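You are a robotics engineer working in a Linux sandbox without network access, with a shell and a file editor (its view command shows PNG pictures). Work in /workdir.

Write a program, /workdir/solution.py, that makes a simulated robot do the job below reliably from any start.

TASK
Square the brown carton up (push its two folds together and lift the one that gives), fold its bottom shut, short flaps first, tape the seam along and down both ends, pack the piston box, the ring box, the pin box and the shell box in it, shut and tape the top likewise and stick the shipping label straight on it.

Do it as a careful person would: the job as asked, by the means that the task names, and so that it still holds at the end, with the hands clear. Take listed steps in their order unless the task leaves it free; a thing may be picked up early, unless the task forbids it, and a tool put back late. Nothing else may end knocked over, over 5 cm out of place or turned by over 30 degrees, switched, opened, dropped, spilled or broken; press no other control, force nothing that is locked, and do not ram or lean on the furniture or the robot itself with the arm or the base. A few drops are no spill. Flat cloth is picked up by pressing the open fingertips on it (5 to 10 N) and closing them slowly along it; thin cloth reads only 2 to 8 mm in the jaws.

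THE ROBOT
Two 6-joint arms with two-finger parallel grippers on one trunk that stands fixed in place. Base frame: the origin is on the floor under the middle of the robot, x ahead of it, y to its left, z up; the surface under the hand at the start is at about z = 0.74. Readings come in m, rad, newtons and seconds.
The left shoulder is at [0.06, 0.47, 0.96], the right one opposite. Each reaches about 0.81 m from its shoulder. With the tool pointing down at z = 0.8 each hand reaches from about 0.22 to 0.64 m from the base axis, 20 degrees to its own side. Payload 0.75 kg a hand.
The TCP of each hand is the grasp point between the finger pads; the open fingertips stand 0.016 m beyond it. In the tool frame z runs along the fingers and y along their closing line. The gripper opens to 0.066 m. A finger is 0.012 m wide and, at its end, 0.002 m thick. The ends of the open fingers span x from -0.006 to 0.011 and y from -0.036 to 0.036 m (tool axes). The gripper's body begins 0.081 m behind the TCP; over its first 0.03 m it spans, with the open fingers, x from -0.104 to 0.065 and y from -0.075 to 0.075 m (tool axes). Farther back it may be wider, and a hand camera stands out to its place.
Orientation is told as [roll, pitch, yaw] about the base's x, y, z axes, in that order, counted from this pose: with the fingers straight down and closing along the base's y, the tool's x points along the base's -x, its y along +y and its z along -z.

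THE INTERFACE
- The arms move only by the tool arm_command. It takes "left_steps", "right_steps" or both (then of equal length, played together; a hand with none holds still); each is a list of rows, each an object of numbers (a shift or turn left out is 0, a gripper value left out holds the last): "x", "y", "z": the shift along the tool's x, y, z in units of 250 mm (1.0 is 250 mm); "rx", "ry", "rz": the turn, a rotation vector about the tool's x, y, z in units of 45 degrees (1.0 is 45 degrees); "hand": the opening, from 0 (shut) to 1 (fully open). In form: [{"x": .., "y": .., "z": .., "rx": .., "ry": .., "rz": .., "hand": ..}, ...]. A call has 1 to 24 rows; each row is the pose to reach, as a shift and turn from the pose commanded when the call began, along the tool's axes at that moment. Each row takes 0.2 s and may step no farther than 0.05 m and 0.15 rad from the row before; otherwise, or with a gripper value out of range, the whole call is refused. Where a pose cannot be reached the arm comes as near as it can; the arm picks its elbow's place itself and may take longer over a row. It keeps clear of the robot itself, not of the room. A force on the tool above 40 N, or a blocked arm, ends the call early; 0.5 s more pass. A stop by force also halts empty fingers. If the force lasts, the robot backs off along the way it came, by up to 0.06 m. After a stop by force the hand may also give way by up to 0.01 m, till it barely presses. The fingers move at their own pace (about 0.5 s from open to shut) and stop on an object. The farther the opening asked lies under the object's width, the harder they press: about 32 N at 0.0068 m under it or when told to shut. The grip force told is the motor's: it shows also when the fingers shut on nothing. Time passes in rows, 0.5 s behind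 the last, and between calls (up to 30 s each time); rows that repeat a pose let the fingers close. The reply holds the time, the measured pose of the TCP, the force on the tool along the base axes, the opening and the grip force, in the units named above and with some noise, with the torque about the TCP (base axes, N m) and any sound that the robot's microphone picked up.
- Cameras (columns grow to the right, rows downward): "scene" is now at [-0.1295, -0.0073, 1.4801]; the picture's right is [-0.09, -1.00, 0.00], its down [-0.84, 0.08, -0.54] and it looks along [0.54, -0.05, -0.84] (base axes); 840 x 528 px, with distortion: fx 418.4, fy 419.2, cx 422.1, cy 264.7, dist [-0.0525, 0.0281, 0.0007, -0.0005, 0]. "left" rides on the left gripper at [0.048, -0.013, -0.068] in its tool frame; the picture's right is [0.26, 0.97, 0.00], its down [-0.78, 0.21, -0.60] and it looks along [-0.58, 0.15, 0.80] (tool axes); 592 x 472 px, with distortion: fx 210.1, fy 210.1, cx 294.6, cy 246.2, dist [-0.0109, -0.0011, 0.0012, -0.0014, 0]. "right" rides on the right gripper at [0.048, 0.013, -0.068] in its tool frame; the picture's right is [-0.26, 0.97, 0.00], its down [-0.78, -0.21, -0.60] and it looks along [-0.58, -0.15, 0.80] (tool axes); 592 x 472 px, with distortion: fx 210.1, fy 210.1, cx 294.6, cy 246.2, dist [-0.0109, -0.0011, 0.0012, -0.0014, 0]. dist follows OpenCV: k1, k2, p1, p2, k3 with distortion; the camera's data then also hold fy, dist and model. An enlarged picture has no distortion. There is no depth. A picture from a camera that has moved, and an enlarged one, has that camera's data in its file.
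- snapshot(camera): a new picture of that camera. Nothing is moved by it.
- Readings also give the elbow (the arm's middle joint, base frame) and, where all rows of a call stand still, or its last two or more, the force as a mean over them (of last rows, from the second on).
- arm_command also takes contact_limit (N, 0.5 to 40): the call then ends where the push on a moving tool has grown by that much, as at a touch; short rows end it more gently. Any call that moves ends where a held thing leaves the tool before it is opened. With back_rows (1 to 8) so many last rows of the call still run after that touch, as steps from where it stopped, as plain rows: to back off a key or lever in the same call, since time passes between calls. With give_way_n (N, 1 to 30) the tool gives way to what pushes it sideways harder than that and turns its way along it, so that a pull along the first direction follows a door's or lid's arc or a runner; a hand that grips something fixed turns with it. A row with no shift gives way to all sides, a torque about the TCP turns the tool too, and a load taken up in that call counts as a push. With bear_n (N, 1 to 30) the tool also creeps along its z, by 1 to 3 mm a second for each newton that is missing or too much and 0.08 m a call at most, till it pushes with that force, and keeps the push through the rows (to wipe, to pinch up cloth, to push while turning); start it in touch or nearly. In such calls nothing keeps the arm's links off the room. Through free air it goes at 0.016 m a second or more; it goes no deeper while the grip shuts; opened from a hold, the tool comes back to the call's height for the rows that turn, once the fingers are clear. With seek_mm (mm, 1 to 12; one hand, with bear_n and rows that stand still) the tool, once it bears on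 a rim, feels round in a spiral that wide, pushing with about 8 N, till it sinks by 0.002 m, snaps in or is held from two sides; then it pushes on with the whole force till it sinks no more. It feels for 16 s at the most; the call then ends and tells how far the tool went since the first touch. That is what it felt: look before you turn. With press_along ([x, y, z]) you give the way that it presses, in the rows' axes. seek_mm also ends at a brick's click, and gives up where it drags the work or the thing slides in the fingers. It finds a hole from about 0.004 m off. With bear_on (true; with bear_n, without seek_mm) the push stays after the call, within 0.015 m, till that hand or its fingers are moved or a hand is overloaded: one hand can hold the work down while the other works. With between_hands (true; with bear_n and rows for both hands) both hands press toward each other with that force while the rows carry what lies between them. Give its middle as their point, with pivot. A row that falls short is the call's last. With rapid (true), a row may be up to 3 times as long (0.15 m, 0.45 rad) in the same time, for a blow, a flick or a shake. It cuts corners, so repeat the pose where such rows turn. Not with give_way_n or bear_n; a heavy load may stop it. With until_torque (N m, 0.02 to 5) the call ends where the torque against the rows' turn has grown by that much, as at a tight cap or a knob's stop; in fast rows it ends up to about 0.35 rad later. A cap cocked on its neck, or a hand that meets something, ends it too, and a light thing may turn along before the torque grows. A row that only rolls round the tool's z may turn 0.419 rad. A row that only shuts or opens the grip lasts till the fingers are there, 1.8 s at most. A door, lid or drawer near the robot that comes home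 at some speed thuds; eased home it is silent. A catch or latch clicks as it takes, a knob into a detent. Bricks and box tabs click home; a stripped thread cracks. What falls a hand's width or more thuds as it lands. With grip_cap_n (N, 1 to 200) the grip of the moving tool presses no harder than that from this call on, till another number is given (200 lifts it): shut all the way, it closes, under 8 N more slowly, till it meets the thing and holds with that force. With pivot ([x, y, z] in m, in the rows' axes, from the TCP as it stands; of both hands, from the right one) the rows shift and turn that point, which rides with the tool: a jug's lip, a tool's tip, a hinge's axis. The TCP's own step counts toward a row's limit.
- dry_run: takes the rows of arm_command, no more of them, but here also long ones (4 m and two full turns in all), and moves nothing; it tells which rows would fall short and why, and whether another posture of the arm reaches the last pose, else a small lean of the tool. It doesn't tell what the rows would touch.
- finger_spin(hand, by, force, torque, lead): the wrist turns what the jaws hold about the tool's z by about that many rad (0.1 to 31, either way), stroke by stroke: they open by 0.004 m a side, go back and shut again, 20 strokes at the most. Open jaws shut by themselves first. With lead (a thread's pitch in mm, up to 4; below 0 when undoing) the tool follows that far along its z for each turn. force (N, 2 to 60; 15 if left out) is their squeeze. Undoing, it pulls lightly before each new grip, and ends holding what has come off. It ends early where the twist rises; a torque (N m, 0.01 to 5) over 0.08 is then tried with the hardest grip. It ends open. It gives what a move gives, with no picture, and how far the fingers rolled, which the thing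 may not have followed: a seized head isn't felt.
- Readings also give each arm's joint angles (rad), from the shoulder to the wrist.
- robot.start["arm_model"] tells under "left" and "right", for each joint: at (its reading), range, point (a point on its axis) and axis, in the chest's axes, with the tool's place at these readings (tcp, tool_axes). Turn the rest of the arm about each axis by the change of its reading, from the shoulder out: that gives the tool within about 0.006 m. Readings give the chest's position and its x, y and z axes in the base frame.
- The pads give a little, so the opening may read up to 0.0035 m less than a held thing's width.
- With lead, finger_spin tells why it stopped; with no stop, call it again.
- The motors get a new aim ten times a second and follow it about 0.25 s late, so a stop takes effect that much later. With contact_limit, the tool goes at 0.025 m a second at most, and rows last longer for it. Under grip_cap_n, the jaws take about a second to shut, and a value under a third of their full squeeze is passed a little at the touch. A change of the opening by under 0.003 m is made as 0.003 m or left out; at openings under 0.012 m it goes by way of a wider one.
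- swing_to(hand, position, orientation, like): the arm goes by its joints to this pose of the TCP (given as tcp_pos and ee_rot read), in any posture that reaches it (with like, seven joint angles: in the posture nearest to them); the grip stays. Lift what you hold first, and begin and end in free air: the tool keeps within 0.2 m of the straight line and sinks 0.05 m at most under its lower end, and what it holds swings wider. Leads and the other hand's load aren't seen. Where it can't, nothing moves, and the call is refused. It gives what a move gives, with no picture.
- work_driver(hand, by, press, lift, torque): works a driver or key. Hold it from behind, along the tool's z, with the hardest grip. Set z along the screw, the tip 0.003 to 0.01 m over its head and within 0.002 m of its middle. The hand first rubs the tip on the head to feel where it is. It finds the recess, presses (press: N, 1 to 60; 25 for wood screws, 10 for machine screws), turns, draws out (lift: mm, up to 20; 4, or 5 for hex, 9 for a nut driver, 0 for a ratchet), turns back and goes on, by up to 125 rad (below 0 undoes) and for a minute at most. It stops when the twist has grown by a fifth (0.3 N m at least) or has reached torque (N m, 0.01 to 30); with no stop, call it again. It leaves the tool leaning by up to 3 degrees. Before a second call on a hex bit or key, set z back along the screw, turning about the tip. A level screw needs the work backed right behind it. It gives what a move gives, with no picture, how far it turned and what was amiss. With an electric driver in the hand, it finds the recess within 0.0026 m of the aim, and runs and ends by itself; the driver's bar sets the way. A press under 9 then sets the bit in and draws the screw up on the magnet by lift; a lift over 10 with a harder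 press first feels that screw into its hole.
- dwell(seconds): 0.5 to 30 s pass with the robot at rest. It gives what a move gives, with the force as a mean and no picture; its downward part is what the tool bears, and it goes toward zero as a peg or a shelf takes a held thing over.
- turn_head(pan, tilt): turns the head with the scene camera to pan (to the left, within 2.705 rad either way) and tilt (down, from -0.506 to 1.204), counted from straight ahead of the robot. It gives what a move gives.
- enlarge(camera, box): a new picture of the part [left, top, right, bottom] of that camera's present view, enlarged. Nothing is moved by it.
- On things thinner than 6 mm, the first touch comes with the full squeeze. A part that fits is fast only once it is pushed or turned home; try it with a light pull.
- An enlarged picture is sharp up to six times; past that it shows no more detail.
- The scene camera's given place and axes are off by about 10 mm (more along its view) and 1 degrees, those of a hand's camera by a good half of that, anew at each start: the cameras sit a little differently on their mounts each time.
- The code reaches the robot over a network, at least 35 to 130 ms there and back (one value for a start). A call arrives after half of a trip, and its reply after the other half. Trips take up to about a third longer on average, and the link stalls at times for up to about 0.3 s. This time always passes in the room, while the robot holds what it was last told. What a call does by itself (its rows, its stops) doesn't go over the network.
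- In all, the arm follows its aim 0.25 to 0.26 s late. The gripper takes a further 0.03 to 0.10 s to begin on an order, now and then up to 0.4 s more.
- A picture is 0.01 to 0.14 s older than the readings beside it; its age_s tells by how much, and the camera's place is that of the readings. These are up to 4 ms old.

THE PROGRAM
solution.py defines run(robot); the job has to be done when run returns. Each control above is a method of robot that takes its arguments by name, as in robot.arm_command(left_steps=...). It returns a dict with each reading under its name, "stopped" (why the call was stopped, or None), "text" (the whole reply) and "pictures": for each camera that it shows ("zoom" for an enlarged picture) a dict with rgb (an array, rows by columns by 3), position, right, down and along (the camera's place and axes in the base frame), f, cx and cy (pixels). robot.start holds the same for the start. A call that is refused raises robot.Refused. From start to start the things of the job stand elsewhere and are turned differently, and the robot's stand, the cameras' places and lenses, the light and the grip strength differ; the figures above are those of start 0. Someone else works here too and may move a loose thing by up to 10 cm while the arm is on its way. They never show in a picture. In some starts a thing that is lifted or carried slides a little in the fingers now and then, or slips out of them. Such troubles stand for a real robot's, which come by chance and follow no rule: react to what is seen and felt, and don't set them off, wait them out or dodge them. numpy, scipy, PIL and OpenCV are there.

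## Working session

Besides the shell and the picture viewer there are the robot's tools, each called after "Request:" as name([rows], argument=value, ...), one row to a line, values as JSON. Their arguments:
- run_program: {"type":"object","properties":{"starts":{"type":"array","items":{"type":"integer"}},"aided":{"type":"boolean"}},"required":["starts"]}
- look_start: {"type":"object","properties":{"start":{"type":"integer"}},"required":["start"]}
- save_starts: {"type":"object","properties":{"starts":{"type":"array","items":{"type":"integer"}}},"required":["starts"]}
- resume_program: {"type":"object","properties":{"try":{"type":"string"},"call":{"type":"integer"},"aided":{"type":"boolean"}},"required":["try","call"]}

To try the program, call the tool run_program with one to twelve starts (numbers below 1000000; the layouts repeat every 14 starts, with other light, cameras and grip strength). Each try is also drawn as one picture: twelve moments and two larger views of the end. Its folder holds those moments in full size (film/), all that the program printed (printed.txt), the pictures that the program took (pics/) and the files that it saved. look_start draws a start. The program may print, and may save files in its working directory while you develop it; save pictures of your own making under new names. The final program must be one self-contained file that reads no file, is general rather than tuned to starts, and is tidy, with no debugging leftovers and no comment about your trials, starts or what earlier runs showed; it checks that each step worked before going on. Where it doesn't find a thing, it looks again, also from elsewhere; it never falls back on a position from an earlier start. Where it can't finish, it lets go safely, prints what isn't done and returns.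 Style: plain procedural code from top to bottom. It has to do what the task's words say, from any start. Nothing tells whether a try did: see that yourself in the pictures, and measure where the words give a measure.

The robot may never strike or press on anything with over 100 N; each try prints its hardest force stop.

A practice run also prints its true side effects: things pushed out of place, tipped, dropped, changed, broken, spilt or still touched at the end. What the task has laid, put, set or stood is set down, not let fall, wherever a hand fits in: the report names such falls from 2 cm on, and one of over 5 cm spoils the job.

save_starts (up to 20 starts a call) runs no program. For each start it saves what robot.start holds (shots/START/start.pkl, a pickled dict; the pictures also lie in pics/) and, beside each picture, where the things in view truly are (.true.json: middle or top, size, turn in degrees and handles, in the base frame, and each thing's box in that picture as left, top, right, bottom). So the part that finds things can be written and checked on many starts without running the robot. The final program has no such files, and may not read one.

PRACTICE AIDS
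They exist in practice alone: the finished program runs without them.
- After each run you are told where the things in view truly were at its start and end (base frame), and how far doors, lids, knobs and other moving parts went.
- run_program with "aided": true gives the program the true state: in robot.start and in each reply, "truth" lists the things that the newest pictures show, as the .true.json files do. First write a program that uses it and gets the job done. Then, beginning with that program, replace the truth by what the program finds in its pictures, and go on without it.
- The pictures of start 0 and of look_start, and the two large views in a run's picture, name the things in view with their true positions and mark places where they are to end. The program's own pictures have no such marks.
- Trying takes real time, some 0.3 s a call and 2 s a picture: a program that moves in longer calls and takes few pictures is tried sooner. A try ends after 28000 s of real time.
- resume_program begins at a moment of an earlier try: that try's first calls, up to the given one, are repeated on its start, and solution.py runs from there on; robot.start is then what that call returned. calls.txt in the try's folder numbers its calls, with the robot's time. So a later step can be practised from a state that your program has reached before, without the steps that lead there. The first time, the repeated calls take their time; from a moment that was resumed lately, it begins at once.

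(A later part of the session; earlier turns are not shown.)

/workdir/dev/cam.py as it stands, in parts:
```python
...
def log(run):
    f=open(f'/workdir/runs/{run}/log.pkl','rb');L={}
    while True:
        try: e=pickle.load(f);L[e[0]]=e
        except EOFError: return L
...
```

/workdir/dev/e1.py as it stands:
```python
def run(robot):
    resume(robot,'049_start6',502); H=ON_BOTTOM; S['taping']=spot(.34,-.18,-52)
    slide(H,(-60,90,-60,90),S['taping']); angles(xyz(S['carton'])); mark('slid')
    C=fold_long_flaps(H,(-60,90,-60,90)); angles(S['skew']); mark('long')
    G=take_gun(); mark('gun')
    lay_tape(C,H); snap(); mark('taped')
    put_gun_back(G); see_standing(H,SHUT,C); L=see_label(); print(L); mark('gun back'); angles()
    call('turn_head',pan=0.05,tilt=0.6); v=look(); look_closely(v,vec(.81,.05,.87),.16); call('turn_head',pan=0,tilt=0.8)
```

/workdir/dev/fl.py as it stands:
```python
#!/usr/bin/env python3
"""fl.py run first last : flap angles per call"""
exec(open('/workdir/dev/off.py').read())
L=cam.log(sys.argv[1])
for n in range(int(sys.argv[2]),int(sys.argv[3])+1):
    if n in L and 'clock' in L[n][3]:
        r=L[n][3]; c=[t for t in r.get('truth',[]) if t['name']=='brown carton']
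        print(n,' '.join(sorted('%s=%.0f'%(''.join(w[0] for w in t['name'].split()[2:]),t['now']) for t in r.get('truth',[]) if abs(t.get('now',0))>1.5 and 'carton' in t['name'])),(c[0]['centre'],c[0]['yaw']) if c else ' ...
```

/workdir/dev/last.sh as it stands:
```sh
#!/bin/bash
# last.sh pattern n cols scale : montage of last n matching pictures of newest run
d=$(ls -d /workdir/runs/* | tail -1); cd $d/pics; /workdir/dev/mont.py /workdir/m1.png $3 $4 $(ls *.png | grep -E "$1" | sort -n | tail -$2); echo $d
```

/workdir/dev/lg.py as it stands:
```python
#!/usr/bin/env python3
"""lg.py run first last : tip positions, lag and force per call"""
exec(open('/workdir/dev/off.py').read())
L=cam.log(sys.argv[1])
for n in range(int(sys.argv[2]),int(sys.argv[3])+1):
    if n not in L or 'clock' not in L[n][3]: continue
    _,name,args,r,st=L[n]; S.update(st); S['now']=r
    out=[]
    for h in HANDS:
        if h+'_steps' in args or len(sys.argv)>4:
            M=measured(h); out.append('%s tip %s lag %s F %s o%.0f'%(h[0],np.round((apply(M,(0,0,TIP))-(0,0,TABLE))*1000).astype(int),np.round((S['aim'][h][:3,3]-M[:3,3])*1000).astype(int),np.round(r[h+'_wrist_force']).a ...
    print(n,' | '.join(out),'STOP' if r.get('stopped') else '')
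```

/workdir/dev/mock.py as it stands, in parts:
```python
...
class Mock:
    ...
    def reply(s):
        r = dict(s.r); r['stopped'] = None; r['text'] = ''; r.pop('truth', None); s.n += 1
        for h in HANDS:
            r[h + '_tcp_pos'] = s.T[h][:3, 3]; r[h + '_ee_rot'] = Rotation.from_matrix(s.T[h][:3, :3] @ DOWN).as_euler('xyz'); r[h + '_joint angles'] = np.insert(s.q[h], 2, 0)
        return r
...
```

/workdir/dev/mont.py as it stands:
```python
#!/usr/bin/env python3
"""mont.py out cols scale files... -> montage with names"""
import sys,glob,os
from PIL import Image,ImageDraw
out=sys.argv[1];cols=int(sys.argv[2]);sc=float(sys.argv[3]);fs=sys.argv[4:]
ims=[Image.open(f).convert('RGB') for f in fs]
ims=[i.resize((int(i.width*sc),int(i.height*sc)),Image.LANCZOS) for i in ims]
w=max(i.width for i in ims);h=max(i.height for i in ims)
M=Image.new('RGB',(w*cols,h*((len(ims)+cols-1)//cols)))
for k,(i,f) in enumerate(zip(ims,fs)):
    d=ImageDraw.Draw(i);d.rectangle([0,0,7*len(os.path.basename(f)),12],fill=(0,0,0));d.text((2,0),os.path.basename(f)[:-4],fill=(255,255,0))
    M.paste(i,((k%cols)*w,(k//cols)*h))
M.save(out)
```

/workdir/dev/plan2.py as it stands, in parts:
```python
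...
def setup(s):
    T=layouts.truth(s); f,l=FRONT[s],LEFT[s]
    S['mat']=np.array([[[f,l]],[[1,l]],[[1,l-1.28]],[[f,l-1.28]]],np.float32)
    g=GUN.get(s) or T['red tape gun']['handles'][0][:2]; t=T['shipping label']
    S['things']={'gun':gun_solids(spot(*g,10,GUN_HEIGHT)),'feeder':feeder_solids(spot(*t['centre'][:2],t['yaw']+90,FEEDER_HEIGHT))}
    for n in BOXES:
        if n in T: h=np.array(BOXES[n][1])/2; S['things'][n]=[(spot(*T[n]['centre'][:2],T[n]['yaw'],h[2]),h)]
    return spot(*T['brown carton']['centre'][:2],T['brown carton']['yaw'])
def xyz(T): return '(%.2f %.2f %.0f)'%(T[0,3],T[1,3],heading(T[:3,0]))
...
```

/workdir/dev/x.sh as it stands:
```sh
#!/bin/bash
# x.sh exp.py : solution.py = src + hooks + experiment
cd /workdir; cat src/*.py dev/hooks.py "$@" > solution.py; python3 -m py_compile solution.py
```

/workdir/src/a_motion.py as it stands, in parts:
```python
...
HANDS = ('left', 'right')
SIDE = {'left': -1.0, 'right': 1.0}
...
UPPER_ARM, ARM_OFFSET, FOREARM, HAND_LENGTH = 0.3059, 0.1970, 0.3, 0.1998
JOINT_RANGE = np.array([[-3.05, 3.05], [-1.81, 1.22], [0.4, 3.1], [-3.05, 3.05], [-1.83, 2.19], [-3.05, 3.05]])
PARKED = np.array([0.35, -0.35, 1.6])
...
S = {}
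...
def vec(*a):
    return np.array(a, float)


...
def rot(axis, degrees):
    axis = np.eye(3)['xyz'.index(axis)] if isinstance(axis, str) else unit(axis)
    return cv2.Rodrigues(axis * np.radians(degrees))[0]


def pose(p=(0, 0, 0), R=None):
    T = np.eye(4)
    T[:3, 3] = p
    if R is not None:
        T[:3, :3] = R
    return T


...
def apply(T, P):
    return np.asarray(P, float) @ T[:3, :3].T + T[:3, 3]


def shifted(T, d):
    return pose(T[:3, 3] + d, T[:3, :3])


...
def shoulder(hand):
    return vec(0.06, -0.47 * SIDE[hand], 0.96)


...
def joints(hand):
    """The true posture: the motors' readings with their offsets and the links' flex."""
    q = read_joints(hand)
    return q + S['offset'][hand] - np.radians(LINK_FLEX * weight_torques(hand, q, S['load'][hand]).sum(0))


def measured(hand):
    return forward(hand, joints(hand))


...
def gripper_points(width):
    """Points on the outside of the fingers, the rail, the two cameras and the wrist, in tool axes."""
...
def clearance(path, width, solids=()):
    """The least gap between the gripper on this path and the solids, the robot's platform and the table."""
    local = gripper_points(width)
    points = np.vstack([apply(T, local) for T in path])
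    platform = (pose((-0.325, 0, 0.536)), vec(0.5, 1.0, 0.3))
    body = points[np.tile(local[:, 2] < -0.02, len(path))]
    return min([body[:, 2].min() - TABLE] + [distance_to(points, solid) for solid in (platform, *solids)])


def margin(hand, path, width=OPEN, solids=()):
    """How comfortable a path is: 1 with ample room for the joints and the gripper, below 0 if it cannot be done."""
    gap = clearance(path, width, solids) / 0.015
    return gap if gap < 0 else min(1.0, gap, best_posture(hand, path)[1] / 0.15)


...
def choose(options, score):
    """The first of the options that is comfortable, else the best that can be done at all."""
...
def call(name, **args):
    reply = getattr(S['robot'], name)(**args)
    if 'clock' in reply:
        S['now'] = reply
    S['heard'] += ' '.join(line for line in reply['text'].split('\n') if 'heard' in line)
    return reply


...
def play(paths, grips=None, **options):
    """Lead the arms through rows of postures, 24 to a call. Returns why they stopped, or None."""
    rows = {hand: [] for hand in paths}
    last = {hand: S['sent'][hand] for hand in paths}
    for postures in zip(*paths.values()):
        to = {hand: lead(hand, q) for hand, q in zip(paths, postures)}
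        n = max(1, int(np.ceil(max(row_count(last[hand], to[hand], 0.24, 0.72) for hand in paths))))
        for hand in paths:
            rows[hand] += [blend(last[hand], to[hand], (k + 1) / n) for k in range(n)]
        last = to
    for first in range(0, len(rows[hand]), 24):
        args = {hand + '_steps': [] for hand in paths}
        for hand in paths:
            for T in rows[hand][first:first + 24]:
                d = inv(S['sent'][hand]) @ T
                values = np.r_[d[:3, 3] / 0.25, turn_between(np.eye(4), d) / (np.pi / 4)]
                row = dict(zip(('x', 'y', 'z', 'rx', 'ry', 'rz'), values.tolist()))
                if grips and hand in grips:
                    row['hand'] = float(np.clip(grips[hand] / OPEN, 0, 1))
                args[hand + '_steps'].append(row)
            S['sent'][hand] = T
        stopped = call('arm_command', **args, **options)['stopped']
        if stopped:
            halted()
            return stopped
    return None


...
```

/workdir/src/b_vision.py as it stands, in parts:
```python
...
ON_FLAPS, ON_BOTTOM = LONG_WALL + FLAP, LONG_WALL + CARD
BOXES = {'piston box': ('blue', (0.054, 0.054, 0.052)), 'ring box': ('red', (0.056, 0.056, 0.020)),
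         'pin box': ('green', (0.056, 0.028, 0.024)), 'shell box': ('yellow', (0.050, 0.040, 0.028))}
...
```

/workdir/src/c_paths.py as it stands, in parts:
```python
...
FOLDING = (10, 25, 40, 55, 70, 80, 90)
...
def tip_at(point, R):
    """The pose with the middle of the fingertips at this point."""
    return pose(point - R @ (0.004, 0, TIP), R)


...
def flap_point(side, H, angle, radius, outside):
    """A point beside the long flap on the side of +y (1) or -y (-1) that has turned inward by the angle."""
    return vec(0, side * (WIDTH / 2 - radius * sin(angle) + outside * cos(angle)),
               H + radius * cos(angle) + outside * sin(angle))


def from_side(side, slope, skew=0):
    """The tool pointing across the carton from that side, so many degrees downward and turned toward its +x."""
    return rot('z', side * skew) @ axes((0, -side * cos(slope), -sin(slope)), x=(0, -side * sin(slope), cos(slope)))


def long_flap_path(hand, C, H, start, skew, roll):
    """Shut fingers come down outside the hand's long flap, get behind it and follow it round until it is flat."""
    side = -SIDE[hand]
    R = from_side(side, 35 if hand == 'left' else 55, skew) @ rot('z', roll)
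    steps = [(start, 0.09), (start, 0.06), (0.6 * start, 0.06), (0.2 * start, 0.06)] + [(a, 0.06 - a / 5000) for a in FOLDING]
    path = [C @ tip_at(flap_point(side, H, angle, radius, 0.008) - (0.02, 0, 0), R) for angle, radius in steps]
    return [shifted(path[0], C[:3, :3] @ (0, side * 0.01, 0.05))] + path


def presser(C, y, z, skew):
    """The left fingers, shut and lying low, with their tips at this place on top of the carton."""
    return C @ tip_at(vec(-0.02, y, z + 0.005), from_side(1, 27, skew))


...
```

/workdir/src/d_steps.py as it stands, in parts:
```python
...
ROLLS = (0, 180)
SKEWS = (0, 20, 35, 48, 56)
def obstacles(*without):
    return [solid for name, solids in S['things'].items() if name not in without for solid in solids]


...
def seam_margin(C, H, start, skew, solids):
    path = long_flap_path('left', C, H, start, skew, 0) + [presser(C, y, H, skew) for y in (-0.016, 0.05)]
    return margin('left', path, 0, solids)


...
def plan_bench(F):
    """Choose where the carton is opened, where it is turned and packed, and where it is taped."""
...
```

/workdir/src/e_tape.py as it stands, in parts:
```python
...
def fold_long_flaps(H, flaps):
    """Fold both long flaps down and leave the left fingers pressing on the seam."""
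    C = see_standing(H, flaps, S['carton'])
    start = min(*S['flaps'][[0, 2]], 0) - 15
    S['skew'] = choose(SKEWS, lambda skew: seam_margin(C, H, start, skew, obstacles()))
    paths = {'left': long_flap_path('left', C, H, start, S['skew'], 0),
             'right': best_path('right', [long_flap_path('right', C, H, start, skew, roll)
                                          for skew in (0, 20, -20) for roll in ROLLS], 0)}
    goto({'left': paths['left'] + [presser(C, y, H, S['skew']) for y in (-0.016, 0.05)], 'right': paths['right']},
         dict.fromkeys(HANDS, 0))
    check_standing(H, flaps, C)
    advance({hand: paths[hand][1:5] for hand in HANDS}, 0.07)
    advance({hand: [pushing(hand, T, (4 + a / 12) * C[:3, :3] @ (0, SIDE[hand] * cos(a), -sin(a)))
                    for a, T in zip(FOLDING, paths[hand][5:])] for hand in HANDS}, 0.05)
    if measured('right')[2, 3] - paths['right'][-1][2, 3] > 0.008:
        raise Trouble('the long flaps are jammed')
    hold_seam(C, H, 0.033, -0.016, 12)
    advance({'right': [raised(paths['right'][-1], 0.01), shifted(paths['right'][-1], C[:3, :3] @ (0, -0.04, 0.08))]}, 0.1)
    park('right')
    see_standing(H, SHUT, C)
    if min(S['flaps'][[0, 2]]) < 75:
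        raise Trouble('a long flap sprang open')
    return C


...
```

Request:
resume_program(try="049_start6", call=502, aided=true)

```text
start 6: the program crashed; ended at 881 s after 42 calls; force stops 0; side effects: none; picture: runs/051_start6/film.png
truly, at the start (base frame, m): brown carton middle [0.415, 0.035, 0.742], turned -90.0 degrees; piston box middle [0.56, 0.275, 0.766], turned -33.0 degrees; brown carton inside top [0.37, 0.035, 0.818], turned -90.0 degrees; ring box middle [0.335, 0.339, 0.75], turned -177.0 degrees; pin box middle [0.611, 0.187, 0.752], turned -18.0 degrees; shell box middle [0.448, 0.37, 0.754], turned -120.0 degrees; shipping label middle [0.615, -0.31, 0.815], turned -90.0 degrees; brown carton back bottom flap middle [0.326, -0.115, 0.751], turned to 0.0 degrees (shut 90.0, open 0.0); brown carton back wall middle [0.415, -0.115, 0.751], turned to 178.0 degrees (shut 90.0, open 0.0); brown carton front bottom flap middle [0.326, 0.035, 0.742], turned to 0.0 degrees (shut 90.0, open 0.0); brown carton left bottom flap middle [0.33, 0.065, 0.748], turned to 0.0 degrees (shut 90.0, open 0.0); brown carton left wall middle [0.415, 0.065, 0.748], turned to 2.0 degrees (shut 90.0, open 0.0); brown carton back top flap middle [0.504, -0.115, 0.751], turned to 0.0 degrees (shut 90.0, open 0.0); brown carton front top flap middle [0.504, 0.035, 0.742], turned to 0.0 degrees (shut 90.0, open 0.0); brown carton left top flap middle [0.5, 0.065, 0.748], turned to 0.0 degrees (shut 90.0, open 0.0); label feeder middle [0.641, -0.31, 0.777], turned -90.0 degrees
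truly, at the end (base frame, m): brown carton middle [0.371, -0.176, 0.792], turned -38.0 degrees; piston box middle [0.294, -0.274, 0.77], turned -128.0 degrees; ring box middle [0.385, -0.225, 0.757], turned 52.0 degrees; shipping label middle [0.615, -0.31, 0.815], turned -90.0 degrees; brown carton right top flap middle [0.378, -0.28, 0.837], turned to 93.9 degrees (shut 90.0, open 0.0); brown carton back top flap middle [0.255, -0.328, 0.852], turned to -75.7 degrees (shut 90.0, open 0.0); brown carton front top flap middle [0.386, -0.156, 0.872], turned to -40.5 degrees (shut 90.0, open 0.0); brown carton right wall middle [0.409, -0.303, 0.792], turned to 89.3 degrees (shut 90.0, open 0.0); red tape gun middle [0.426, -0.438, 0.769], turned 9.0 degrees; brown carton left top flap middle [0.27, -0.195, 0.836], turned to 94.0 degrees (shut 90.0, open 0.0); brown carton back wall middle [0.278, -0.298, 0.792], turned to 90.7 degrees (shut 90.0, open 0.0)
truly, parts that move: brown carton back bottom flap turns from 90 (shut) to 0 (open) degrees: 0 at the start, 0 to 90.3 on the way, 90.1 at the end; brown carton back wall turns from 90 (shut) to 0 (open) degrees: 178 at the start, 90.7 to 178 on the way, 90.7 at the end; brown carton front bottom flap turns from 90 (shut) to 0 (open) degrees: 0 at the start, 0 to 90.4 on the way, 90.3 at the end; brown carton left bottom flap turns from 90 (shut) to 0 (open) degrees: 0 at the start, 0 to 90.1 on the way, 90 at the end; brown carton left wall turns from 90 (shut) to 0 (open) degrees: 2 at the start, 2 to 89.3 on the way, 89.3 at the end; brown carton back top flap turns from 90 (shut) to 0 (open) degrees: 0 at the start, -170 to 0 on the way, -75.7 at the end; brown carton front top flap turns from 90 (shut) to 0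 (open) degrees: 0 at the start, -84.3 to 0 on the way, -40.5 at the end; brown carton left top flap turns from 90 (shut) to 0 (open) degrees: 0 at the start, 0 to 95 on the way, 94 at the end
#515 (0.343 -0.175 -52) btf=-64 bw=91 ftf=-58 ltf=95 rtf=95 rw=89 [0.407, -0.125, 0.792] -52.0 90
MARK 515 slid t=835
  #521 fold_long_flaps: right hand out of reach, approached as far as the arm can: row 4 (row 4: the arm would meet the robot's body; short by 0.013 m and 0.0 rad)
  #522 fold_long_flaps: right hand out of reach, approached as far as the arm can: row 16 (row 16: the arm would meet the robot's body; short by 0.003 m and 0.0 rad)
Traceback (most recent call last):
  File "solution.py", line 1788, in run
    C=fold_long_flaps(H,(-60,90,-60,90)); angles(S['skew']); mark('long')
  File "solution.py", line 1514, in fold_long_flaps
    see_standing(H, SHUT, C)
    ~~~~~~~~~~~~^^^^^^^^^^^^
  File "solution.py", line 1436, in see_standing
    C, angles, S['shear'] = search('standing carton', find_standing, H, flaps, expected)
                            ~~~~~~^^^^^^^^^^^^^^^^^^^^^^^^^^^^^^^^^^^^^^^^^^^^^^^^^^^^^^
  File "solution.py", line 450, in search
    raise Trouble('the %s is not in sight' % name)
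<run_path>.Trouble: the standing carton is not in sight
```

```bash
cd /workdir && python3 dev/lg.py 051_start6 516 526 | cut -c1-170;  python3 dev/fl.py 051_start6 516 526; python3 - <<'E'
exec(open('/workdir/dev/off.py').read())
L=cam.log('051_start6')
for n in (518,521,522):
    _,name,args,r,st=L[n]; S.update(st); S['now']=r
    print(n,np.degrees(st['q']['right']),np.degrees(joints('right')),r['right_elbow'],apply(measured('right'),(0,0,-.2)))
    print(measured('right')[:3])
print(L[521][3]['text'])
E
```

```text
518 l tip [467 -49 161] lag [ 3  0 -3] F [-8  6  0] o0 | r tip [ 189 -268  160] lag [ 1 -1 -1] F [0 4 0] o0 
521 l tip [462 -56 111] lag [-52 -39  46] F [ 2 -1  1] o0 | r tip [ 197 -263  122] lag [53 41 35] F [-1  0  2] o0 
522 l tip [430 -70  17] lag [-77 -58  61] F [ 2 14 14] o0 | r tip [ 236 -235   57] lag [61 46 41] F [-6 -6  1] o0 
523 l tip [ 388 -115   43] lag [-74 -43  30] F [ 3  8 24] o0 
524 r tip [ 215 -254  151] lag [56 48 39] F [-1 -3 -3] o0 
525 r tip [ 440 -399  553] lag [55 41 38] F [ 1  1 -3] o0 
526  
518 btf=-64 bw=91 fbf=90 ftf=-58 lbf=90 ltf=95 lw=89 rtf=95 rw=89 ([0.407, -0.125, 0.792], -52.0)
521 btf=-64 bw=91 fbf=90 ftf=-58 lbf=90 ltf=95 lw=89 rbf=90 rtf=95 ([0.407, -0.125, 0.792], -52.0)
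522 btf=-118 bw=91 fbf=90 ftf=-84 lbf=90 ltf=95 lw=89 rbf=90 rtf=95 ([0.423, -0.105, 0.792], -51.0)
523 btf=-170 bw=91 fbf=90 ftf=-57 lbf=90 ltf=95 lw=89 rbf=90 rtf=95 ([0.381, -0.139, 0.79], -50.0)
524 btf=-125 bw=91 fbf=90 ftf=-35 lbf=90 ltf=95 lw=89 rbf=90 rtf=95 ([0.367, -0.146, 0.786], -50.0)
525 bw=91 fbf=90 ftf=-40 lbf=90 ltf=94 lw=89 rbf=90 rtf=94 rw=89 ([0.371, -0.176, 0.792], -38.0)
526 bw=91 fbf=90 ftf=-40 lbf=90 ltf=94 lw=89 rbf=90 rtf=94 rw=89 ([0.371, -0.176, 0.792], -38.0)
518 [  75.125  -34.636  158.047  -38.685   33.581 -114.545] [  75.688  -34.781  157.887  -38.689   33.981 -114.2  ] [0.0308, -0.586, 1.2412] [ 0.092 -0.345  1.077]
[[ 0.644  0.617  0.451  0.182]
 [ 0.505 -0.787  0.356 -0.274]
 [ 0.575 -0.001 -0.818  0.913]]
521 [  61.589  -18.419  147.458  -36.896   22.422 -125.609] [ 73.11  -24.233 161.21  -57.207  23.066 -95.579] [0.0411, -0.5341, 1.2577] [ 0.099 -0.34   1.039]
[[ 0.639  0.622  0.452  0.19 ]
 [ 0.509 -0.783  0.357 -0.268]
 [ 0.576  0.002 -0.817  0.875]]
522 [  55.676    2.324  140.126  -59.989   11.678 -105.746] [  61.708    2.091  155.595 -123.006   13.996  -36.163] [0.0939, -0.4061, 1.257] [ 0.147 -0.307  0.98 ]
[[ 0.664  0.624  0.411  0.23 ]
 [ 0.526 -0.781  0.336 -0.24 ]
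 [ 0.531 -0.007 -0.848  0.811]]
clock: 842.9
left_tcp_pos: [0.4626, -0.0434, 0.8555]
left_ee_rot: [0.12, 0.941, 1.407]
left_wrist_force: [2.0, -0.6, 0.9]
left_wrist_torque: [0.07, 0.03, -0.13]
left_opening: 0.0
left_grasp_force: 22.5
left_joint angles: [0.67, 1.051, 0.0, 0.808, 1.007, 1.117, 1.62]
left_elbow: [0.2869, 0.2902, 1.0568]
right_tcp_pos: [0.1862, -0.264, 0.875]
right_ee_rot: [0.028, 0.612, -2.386]
right_wrist_force: [-1.2, -0.1, 1.5]
right_wrist_torque: [-0.09, -0.04, -0.04]
right_opening: 0.0
right_grasp_force: 21.5
right_joint angles: [1.285, -0.415, 0.0, 2.81, -1.002, 0.384, -1.726]
right_elbow: [0.0411, -0.5341, 1.2577]
right hand out of reach, approached as far as the arm can: row 4 (row 4: the arm would meet the robot's body; short by 0.013 m and 0.0 rad)
left joints allow a turn about the tool's z of: [4.538, -1.396]
right joints allow a turn about the tool's z of: [4.712, 0.0]
chest position: [0.0001, 0.0001, 0.96]
chest axes: [[1.0, 0.0, 0.0], [0.0, 1.0, 0.0], [0.0, 0.0, 1.0]]
head pan, tilt: [0.002, 0.799]
```

View /workdir/runs/051_start6/film.png

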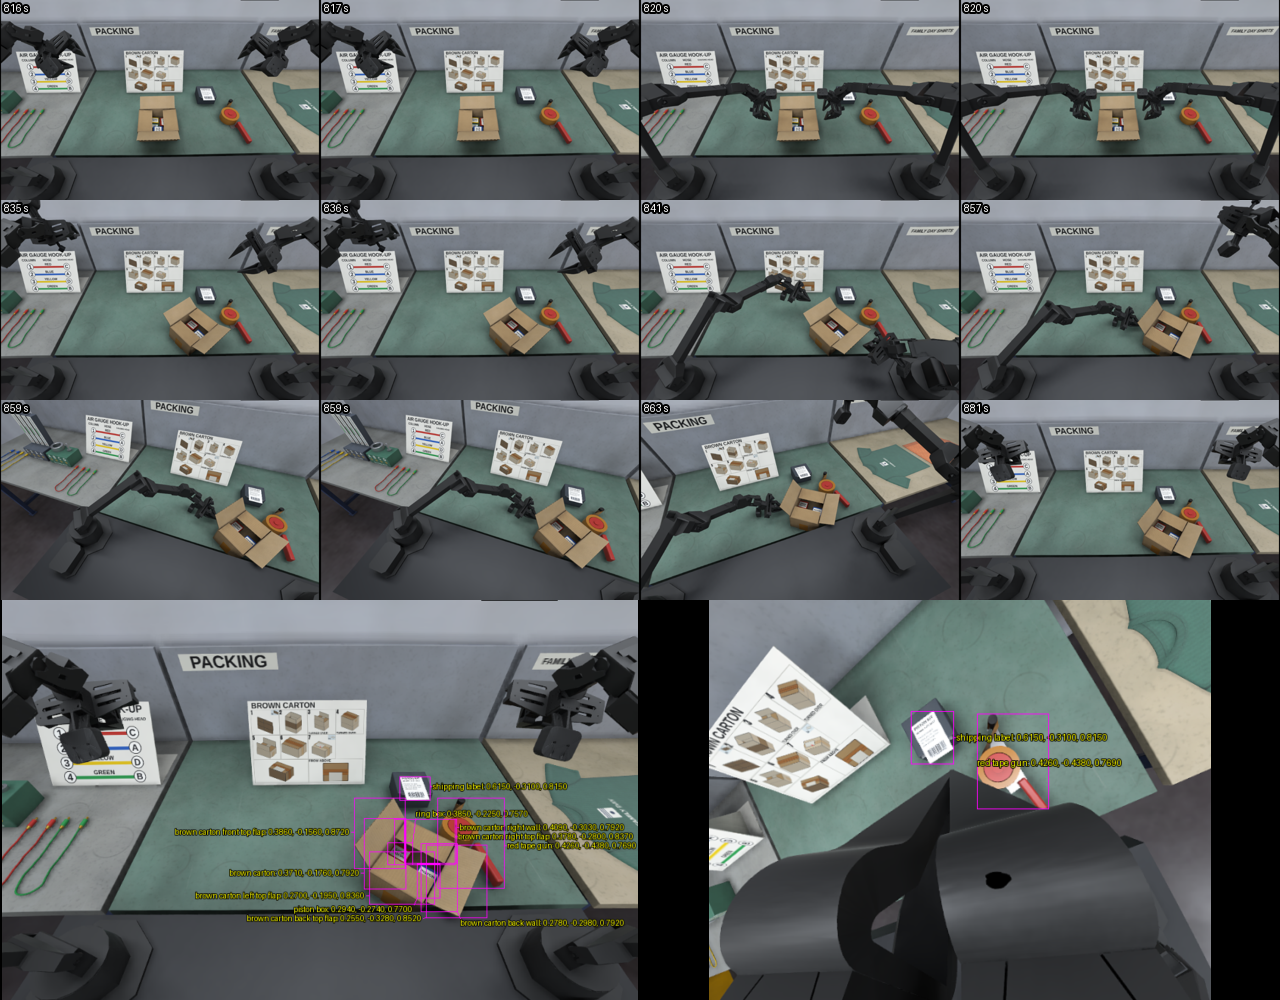

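```bash
cd /workdir && grep -h -o "out of reach.*" runs/0[3-5]*/printed.txt | sed 's/row [0-9]*/row N/g; s/[0-9]\.[0-9]*/X/g' | sort | uniq -c; python3 - <<'E'
p='src/a_motion.py'; s=open(p).read()
s=s.replace('''        stopped = call('arm_command', **args, **options)['stopped']
''','''        reply = call('arm_command', **args, **options)
        stopped = reply['stopped'] or ('a pose was out of reach' if 'out of reach' in reply['text'] else None)
''')
s=s.replace('''    platform = (pose((-0.325, 0, 0.536)), vec(0.5, 1.0, 0.3))
''','''    robot = [(pose((-0.325, 0, 0.536)), vec(0.5, 1.0, 0.3))] + [(pose(shoulder(hand)), vec(0.09, 0.1, 0.13)) for hand in HANDS]
''').replace("for solid in (platform, *solids)","for solid in (*robot, *solids)").replace("the solids, the robot's platform and the table","the solids, the robot itself and the table")
s=s.replace("[0.4, 3.1]","[0.4, 2.85]")
open(p,'w').write(s)
E
cat > /tmp/s.py <<'E'
exec(open('/workdir/dev/plan2.py').read().split("if __name__")[0])
for s in range(14):
    F=setup(s); plan_bench(F); C=S['taping']
    print(s,xyz(C),[[[round(float(margin('right',long_flap_path('right',C,H,a,k,x),0,obstacles(*BOXES))),1) for x in ROLLS] for k in (0,20,40,-20)] for H,a in ((ON_FLAPS,-15),(ON_BOTTOM,-80))])
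E
python3 /tmp/s.py
```

```text
      1 out of reach %s %.2f' % (hand, room))
      1 out of reach left -X
      4 out of reach, approached as far as the arm can: row N (row N: the arm would meet the robot's body; short by X m and X rad)
0 (0.40 -0.16 -48) [[[0.3, 1.0], [1.0, 1.0], [1.0, 1.0], [1.0, 1.0]], [[-1.2, -0.2], [0.4, 0.6], [1.0, 1.0], [-0.6, -0.3]]]
1 (0.34 -0.18 -52) [[[0.4, 1.0], [1.0, 1.0], [1.0, 1.0], [-0.3, 1.0]], [[-2.5, -2.0], [-0.1, 0.0], [1.0, 1.0], [-4.0, -2.5]]]
2 (0.40 -0.16 -48) [[[0.3, 1.0], [1.0, 1.0], [1.0, 1.0], [1.0, 1.0]], [[-1.2, -0.2], [0.4, 0.6], [1.0, 1.0], [-0.6, -0.3]]]
3 (0.36 -0.10 -40) [[[0.4, 1.0], [1.0, 1.0], [1.0, 1.0], [1.0, 1.0]], [[-0.7, 0.4], [1.0, 1.0], [1.0, 1.0], [-0.4, 0.4]]]
4 (0.36 -0.10 -40) [[[0.4, 1.0], [1.0, 1.0], [1.0, 1.0], [1.0, 1.0]], [[-0.7, 0.4], [1.0, 1.0], [1.0, 1.0], [-0.4, 0.4]]]
5 (0.36 -0.10 -40) [[[0.4, 1.0], [1.0, 1.0], [1.0, 1.0], [1.0, 1.0]], [[-0.7, 0.4], [1.0, 1.0], [1.0, 1.0], [-0.4, 0.4]]]
6 (0.34 -0.18 -52) [[[0.4, 1.0], [1.0, 1.0], [1.0, 1.0], [-0.3, 1.0]], [[-2.5, -2.0], [-0.1, 0.0], [1.0, 1.0], [-4.0, -2.5]]]
7 (0.38 -0.12 -44) [[[0.6, 1.0], [1.0, 1.0], [1.0, 1.0], [1.0, 1.0]], [[-0.9, 0.5], [1.0, 1.0], [1.0, 1.0], [-0.3, 0.1]]]
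8 (0.34 -0.18 -56) [[[1.0, 1.0], [1.0, 1.0], [1.0, 1.0], [-0.3, 1.0]], [[-1.1, -0.8], [0.9, 1.0], [1.0, 1.0], [-3.7, -1.6]]]
9 (0.36 -0.10 -40) [[[0.4, 1.0], [1.0, 1.0], [1.0, 1.0], [1.0, 1.0]], [[-0.7, 0.4], [1.0, 1.0], [1.0, 1.0], [-0.4, 0.4]]]
10 (0.38 -0.14 -48) [[[1.0, 1.0], [1.0, 1.0], [1.0, 1.0], [1.0, 1.0]], [[-1.1, -0.3], [1.0, 1.0], [1.0, 1.0], [-1.6, -0.0]]]
11 (0.38 -0.12 -44) [[[0.6, 1.0], [1.0, 1.0], [1.0, 1.0], [1.0, 1.0]], [[-0.9, 0.5], [1.0, 1.0], [1.0, 1.0], [-0.3, 0.1]]]
12 (0.36 -0.10 -40) [[[0.4, 1.0], [1.0, 1.0], [1.0, 1.0], [1.0, 1.0]], [[-0.7, 0.4], [1.0, 1.0], [1.0, 1.0], [-0.4, 0.4]]]
13 (0.34 -0.16 -52) [[[1.0, 1.0], [1.0, 1.0], [1.0, 1.0], [0.1, 1.0]], [[-1.1, -0.7], [1.0, 1.0], [1.0, 1.0], [-2.7, -1.1]]]
```

```bash
cd /workdir && python3 - <<'E'
p='src/c_paths.py'; s=open(p).read()
a=s.index('def long_flap_path'); b=s.index('def presser')
s=s[:a]+'''def long_flap_path(hand, C, H, start, skew, roll):
    """Shut fingers come down outside the hand's long flap, get behind it and follow it round until it is flat."""
    side, path = -SIDE[hand], []
    steps = [(start, 0.09), (start, 0.06), (0.6 * start, 0.06), (0.2 * start, 0.06)] + [(a, 0.06 - a / 5000) for a in FOLDING]
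    for angle, radius in steps:
        R = from_side(1, 35, skew) if hand == 'left' else from_side(-1, 55, skew * np.clip((70 - angle) / 110, 0, 1))
        path.append(C @ tip_at(flap_point(side, H, angle, radius, 0.008) - (0.02, 0, 0), R @ rot('z', roll)))
    return [shifted(path[0], C[:3, :3] @ (0, side * 0.01, 0.05))] + path


'''+s[b:]
open(p,'w').write(s)
p='src/e_tape.py'; s=open(p).read()
s=s.replace("for skew in (0, 20, -20) for roll in ROLLS], 0)}","for skew in SKEWS for roll in ROLLS], 0)}")
open(p,'w').write(s)
E
cat > /tmp/s.py <<'E'
exec(open('/workdir/dev/plan2.py').read().split("if __name__")[0])
from scipy.spatial.distance import cdist
for s in (0,1,3,8,10,13):
    F=setup(s); plan_bench(F); C=S['taping']
    for H,a in ((ON_FLAPS,-15),(ON_BOTTOM,-80)):
        sk=choose(SKEWS,lambda k:seam_margin(C,H,a,k,obstacles(*BOXES)))
        k,x=choose(list(itertools.product(SKEWS,ROLLS)),lambda o:margin('right',long_flap_path('right',C,H,a,*o),0,obstacles(*BOXES)))
        R=long_flap_path('right',C,H,a,k,x); L=long_flap_path('left',C,H,a,sk,0); g=gripper_points(0); g=g[g[:,2]<-.02]
        print(s,xyz(C),sk,k,x,round(margin('right',R,0),1),'hand gap',[round(cdist(apply(A,g),apply(B,g)).min(),3) for A,B in ((L[-3],R[-3]),(L[-1],R[-1]),(presser(C,-.016,H+.014,sk),R[-1]))])
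E
python3 /tmp/s.py; dev/x.sh dev/e1.py
```

```text
0 (0.40 -0.16 -48) 48 0 180 1.0 hand gap [np.float64(0.079), np.float64(0.077), np.float64(0.04)]
0 (0.40 -0.16 -48) 48 35 0 1.0 hand gap [np.float64(0.071), np.float64(0.068), np.float64(0.036)]
1 (0.34 -0.18 -52) 48 0 180 1.0 hand gap [np.float64(0.079), np.float64(0.077), np.float64(0.04)]
1 (0.34 -0.18 -52) 35 35 0 1.0 hand gap [np.float64(0.081), np.float64(0.078), np.float64(0.044)]
3 (0.36 -0.10 -40) 20 0 180 1.0 hand gap [np.float64(0.093), np.float64(0.09), np.float64(0.054)]
3 (0.36 -0.10 -40) 20 20 0 1.0 hand gap [np.float64(0.091), np.float64(0.088), np.float64(0.053)]
8 (0.34 -0.18 -56) 48 0 0 1.0 hand gap [np.float64(0.071), np.float64(0.068), np.float64(0.036)]
8 (0.34 -0.18 -56) 48 20 180 1.0 hand gap [np.float64(0.079), np.float64(0.077), np.float64(0.04)]
10 (0.38 -0.14 -48) 35 0 0 1.0 hand gap [np.float64(0.081), np.float64(0.078), np.float64(0.044)]
10 (0.38 -0.14 -48) 35 20 0 1.0 hand gap [np.float64(0.081), np.float64(0.078), np.float64(0.044)]
13 (0.34 -0.16 -52) 35 0 0 1.0 hand gap [np.float64(0.081), np.float64(0.078), np.float64(0.044)]
13 (0.34 -0.16 -52) 35 20 0 1.0 hand gap [np.float64(0.081), np.float64(0.078), np.float64(0.044)]
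```

Request:
resume_program(try="049_start6", call=502, aided=true)

```text
start 6: the program ran to its end; ended at 983 s after 83 calls; force stops 0; side effects: none; picture: runs/052_start6/film.png
truly, at the start (base frame, m): brown carton middle [0.415, 0.035, 0.742], turned -90.0 degrees; piston box middle [0.56, 0.275, 0.766], turned -33.0 degrees; brown carton inside top [0.37, 0.035, 0.818], turned -90.0 degrees; ring box middle [0.335, 0.339, 0.75], turned -177.0 degrees; pin box middle [0.611, 0.187, 0.752], turned -18.0 degrees; shell box middle [0.448, 0.37, 0.754], turned -120.0 degrees; shipping label middle [0.615, -0.31, 0.815], turned -90.0 degrees; brown carton back bottom flap middle [0.326, -0.115, 0.751], turned to 0.0 degrees (shut 90.0, open 0.0); brown carton back wall middle [0.415, -0.115, 0.751], turned to 178.0 degrees (shut 90.0, open 0.0); brown carton front bottom flap middle [0.326, 0.035, 0.742], turned to 0.0 degrees (shut 90.0, open 0.0); brown carton left bottom flap middle [0.33, 0.065, 0.748], turned to 0.0 degrees (shut 90.0, open 0.0); brown carton left wall middle [0.415, 0.065, 0.748], turned to 2.0 degrees (shut 90.0, open 0.0); brown carton back top flap middle [0.504, -0.115, 0.751], turned to 0.0 degrees (shut 90.0, open 0.0); brown carton front top flap middle [0.504, 0.035, 0.742], turned to 0.0 degrees (shut 90.0, open 0.0); brown carton left top flap middle [0.5, 0.065, 0.748], turned to 0.0 degrees (shut 90.0, open 0.0); label feeder middle [0.641, -0.31, 0.777], turned -90.0 degrees
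truly, at the end (base frame, m): brown carton middle [0.405, -0.127, 0.792], turned -53.0 degrees; shipping label middle [0.615, -0.31, 0.815], turned -90.0 degrees; brown carton right top flap middle [0.386, -0.229, 0.836], turned to 94.9 degrees (shut 90.0, open 0.0); brown carton back top flap middle [0.314, -0.198, 0.843], turned to 90.5 degrees (shut 90.0, open 0.0); brown carton front top flap middle [0.375, -0.15, 0.843], turned to 90.6 degrees (shut 90.0, open 0.0)
truly, parts that move: brown carton back bottom flap turns from 90 (shut) to 0 (open) degrees: 0 at the start, 0 to 90.3 on the way, 90.2 at the end; brown carton back wall turns from 90 (shut) to 0 (open) degrees: 178 at the start, 90.7 to 178 on the way, 90.7 at the end; brown carton front bottom flap turns from 90 (shut) to 0 (open) degrees: 0 at the start, 0 to 90.4 on the way, 90.2 at the end; brown carton left bottom flap turns from 90 (shut) to 0 (open) degrees: 0 at the start, 0 to 90.1 on the way, 89.9 at the end; brown carton left wall turns from 90 (shut) to 0 (open) degrees: 2 at the start, 2 to 89.3 on the way, 89.3 at the end; brown carton back top flap turns from 90 (shut) to 0 (open) degrees: 0 at the start, -64.4 to 90.7 on the way, 90.5 at the end; brown carton front top flap turns from 90 (shut) to 0 (open) degrees: 0 at the start, -57.6 to 90.6 on the way, 90.6 at the end; brown carton left top flap turns from 90 (shut) to 0 (open) degrees: 0 at the start, 0 to 95.4 on the way, 95.4 at the end
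#515 (0.342 -0.176 -52) btf=-64 bw=91 ftf=-58 ltf=95 rtf=95 rw=89 [0.405, -0.126, 0.792] -52.0 90
MARK 515 slid t=836
#527 35 btf=91 bw=91 ftf=89 lbf=90 ltf=95 lw=89 rbf=90 rtf=97 rw=89 [0.406, -0.127, 0.792] -53.0 90
MARK 527 long t=857
MARK 537 gun t=883
  #543 roll: heard: rip, rip
  #544 roll: heard: rip
#544 up roller [ 58   4 118] believed [ 64  -2 116] phi 269 side -1 twist -3 droop 51 [0.405, -0.127, 0.792] -53.0
  #546 roll: heard: rip, rip, rip
#547 along roller [-108    1  115] believed [-101    0  118] phi 304 side -1 twist -1 droop 51 [0.405, -0.127, 0.792] -53.0
  #548 roll: heard: rip, rip, snap, rip
#548 down roller [-117    4   45] believed [-104    4   60] phi 326 side -1 twist -0 droop 51 [0.405, -0.127, 0.792] -53.0
  #549 roll: heard: snap
#554  btf=90 bw=91 ftf=91 ltf=95 rbf=90 rtf=95 rw=89 [0.405, -0.127, 0.792] -53.0 90
MARK 554 taped t=940
#558 over home roller [398  39 152] believed [401  40 155] phi 294 side 33 twist 27 droop 50 [0.405, -0.127, 0.792] -53.0
[[ 1.     0.009  0.     0.612]
 [-0.009  1.     0.    -0.318]
 [ 0.     0.     1.     0.815]
 [ 0.     0.     0.     1.   ]]
MARK 581 gun back t=981
#581  btf=90 ftf=91 rtf=95 [0.405, -0.127, 0.792] -53.0 90
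```

View /workdir/runs/052_start6/film.png

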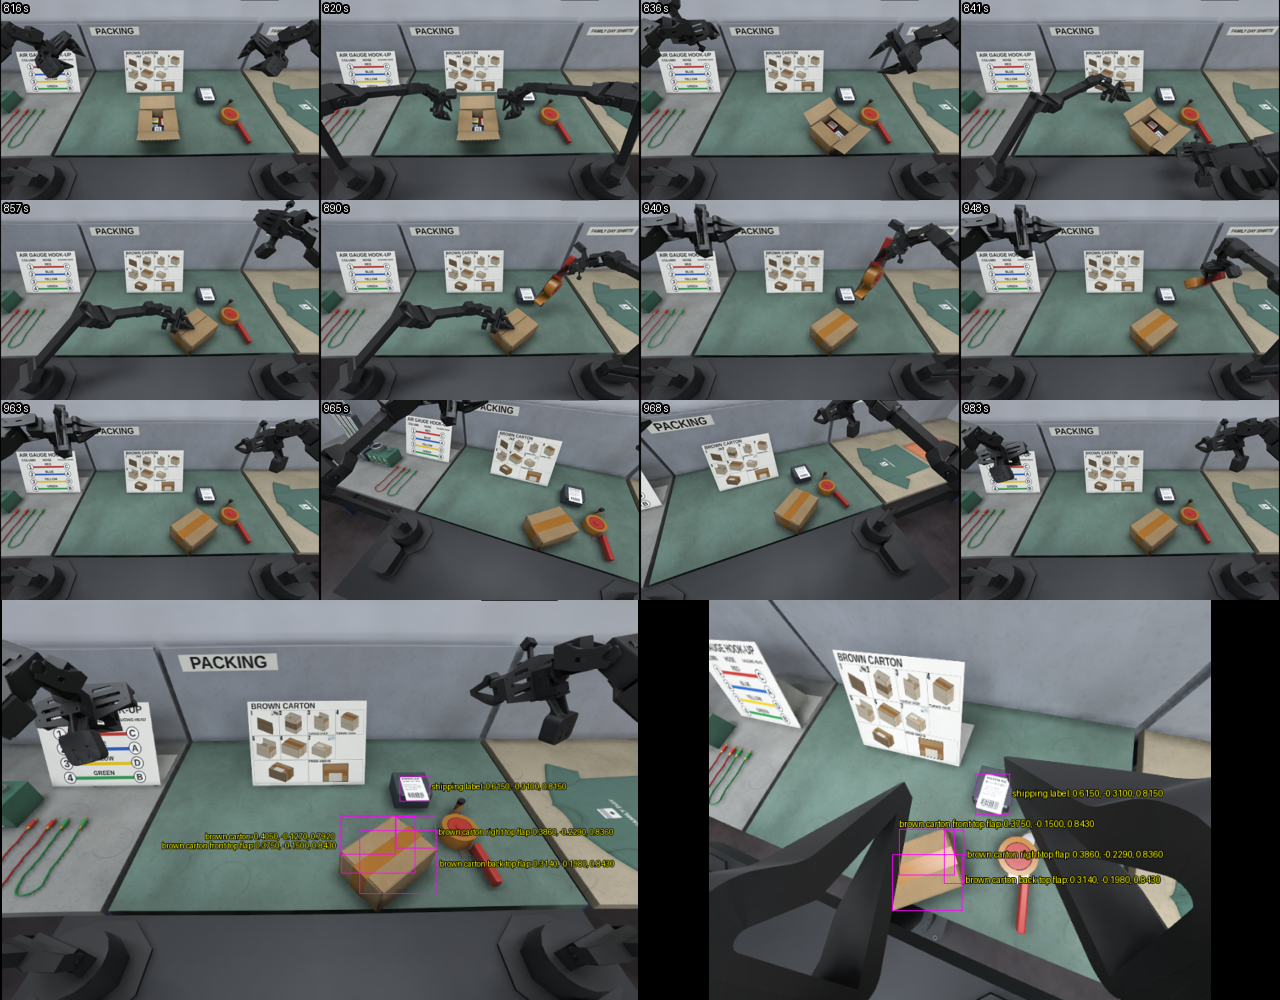

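```bash
cd /workdir && dev/last.sh zoom 3 3 0.8 && ls runs/052_start6/pics | grep png | sort -n | tail -12 | tr '\n' ' '
```

```text
/workdir/runs/052_start6
632_scene.png 633_zoom.png 634_scene.png 635_zoom.png 637_scene.png 638_zoom.png 641_scene.png 642_zoom.png 646_left.png 647_zoom.png 650_scene.png 651_zoom.png 
```

```bash
cd /workdir/runs/052_start6/pics && /workdir/dev/mont.py /workdir/m1.png 2 0.9 635_zoom.png 638_zoom.png 647_zoom.png 651_zoom.png && ls | grep png | sort -n | tail -30 | tr '\n' ' '
```

```text
572_scene.png 573_zoom.png 580_scene.png 581_zoom.png 582_scene.png 583_zoom.png 585_scene.png 586_zoom.png 592_scene.png 593_zoom.png 594_scene.png 595_zoom.png 598_right.png 606_scene.png 607_zoom.png 621_scene.png 624_scene.png 625_zoom.png 632_scene.png 633_zoom.png 634_scene.png 635_zoom.png 637_scene.png 638_zoom.png 641_scene.png 642_zoom.png 646_left.png 647_zoom.png 650_scene.png 651_zoom.png 
```

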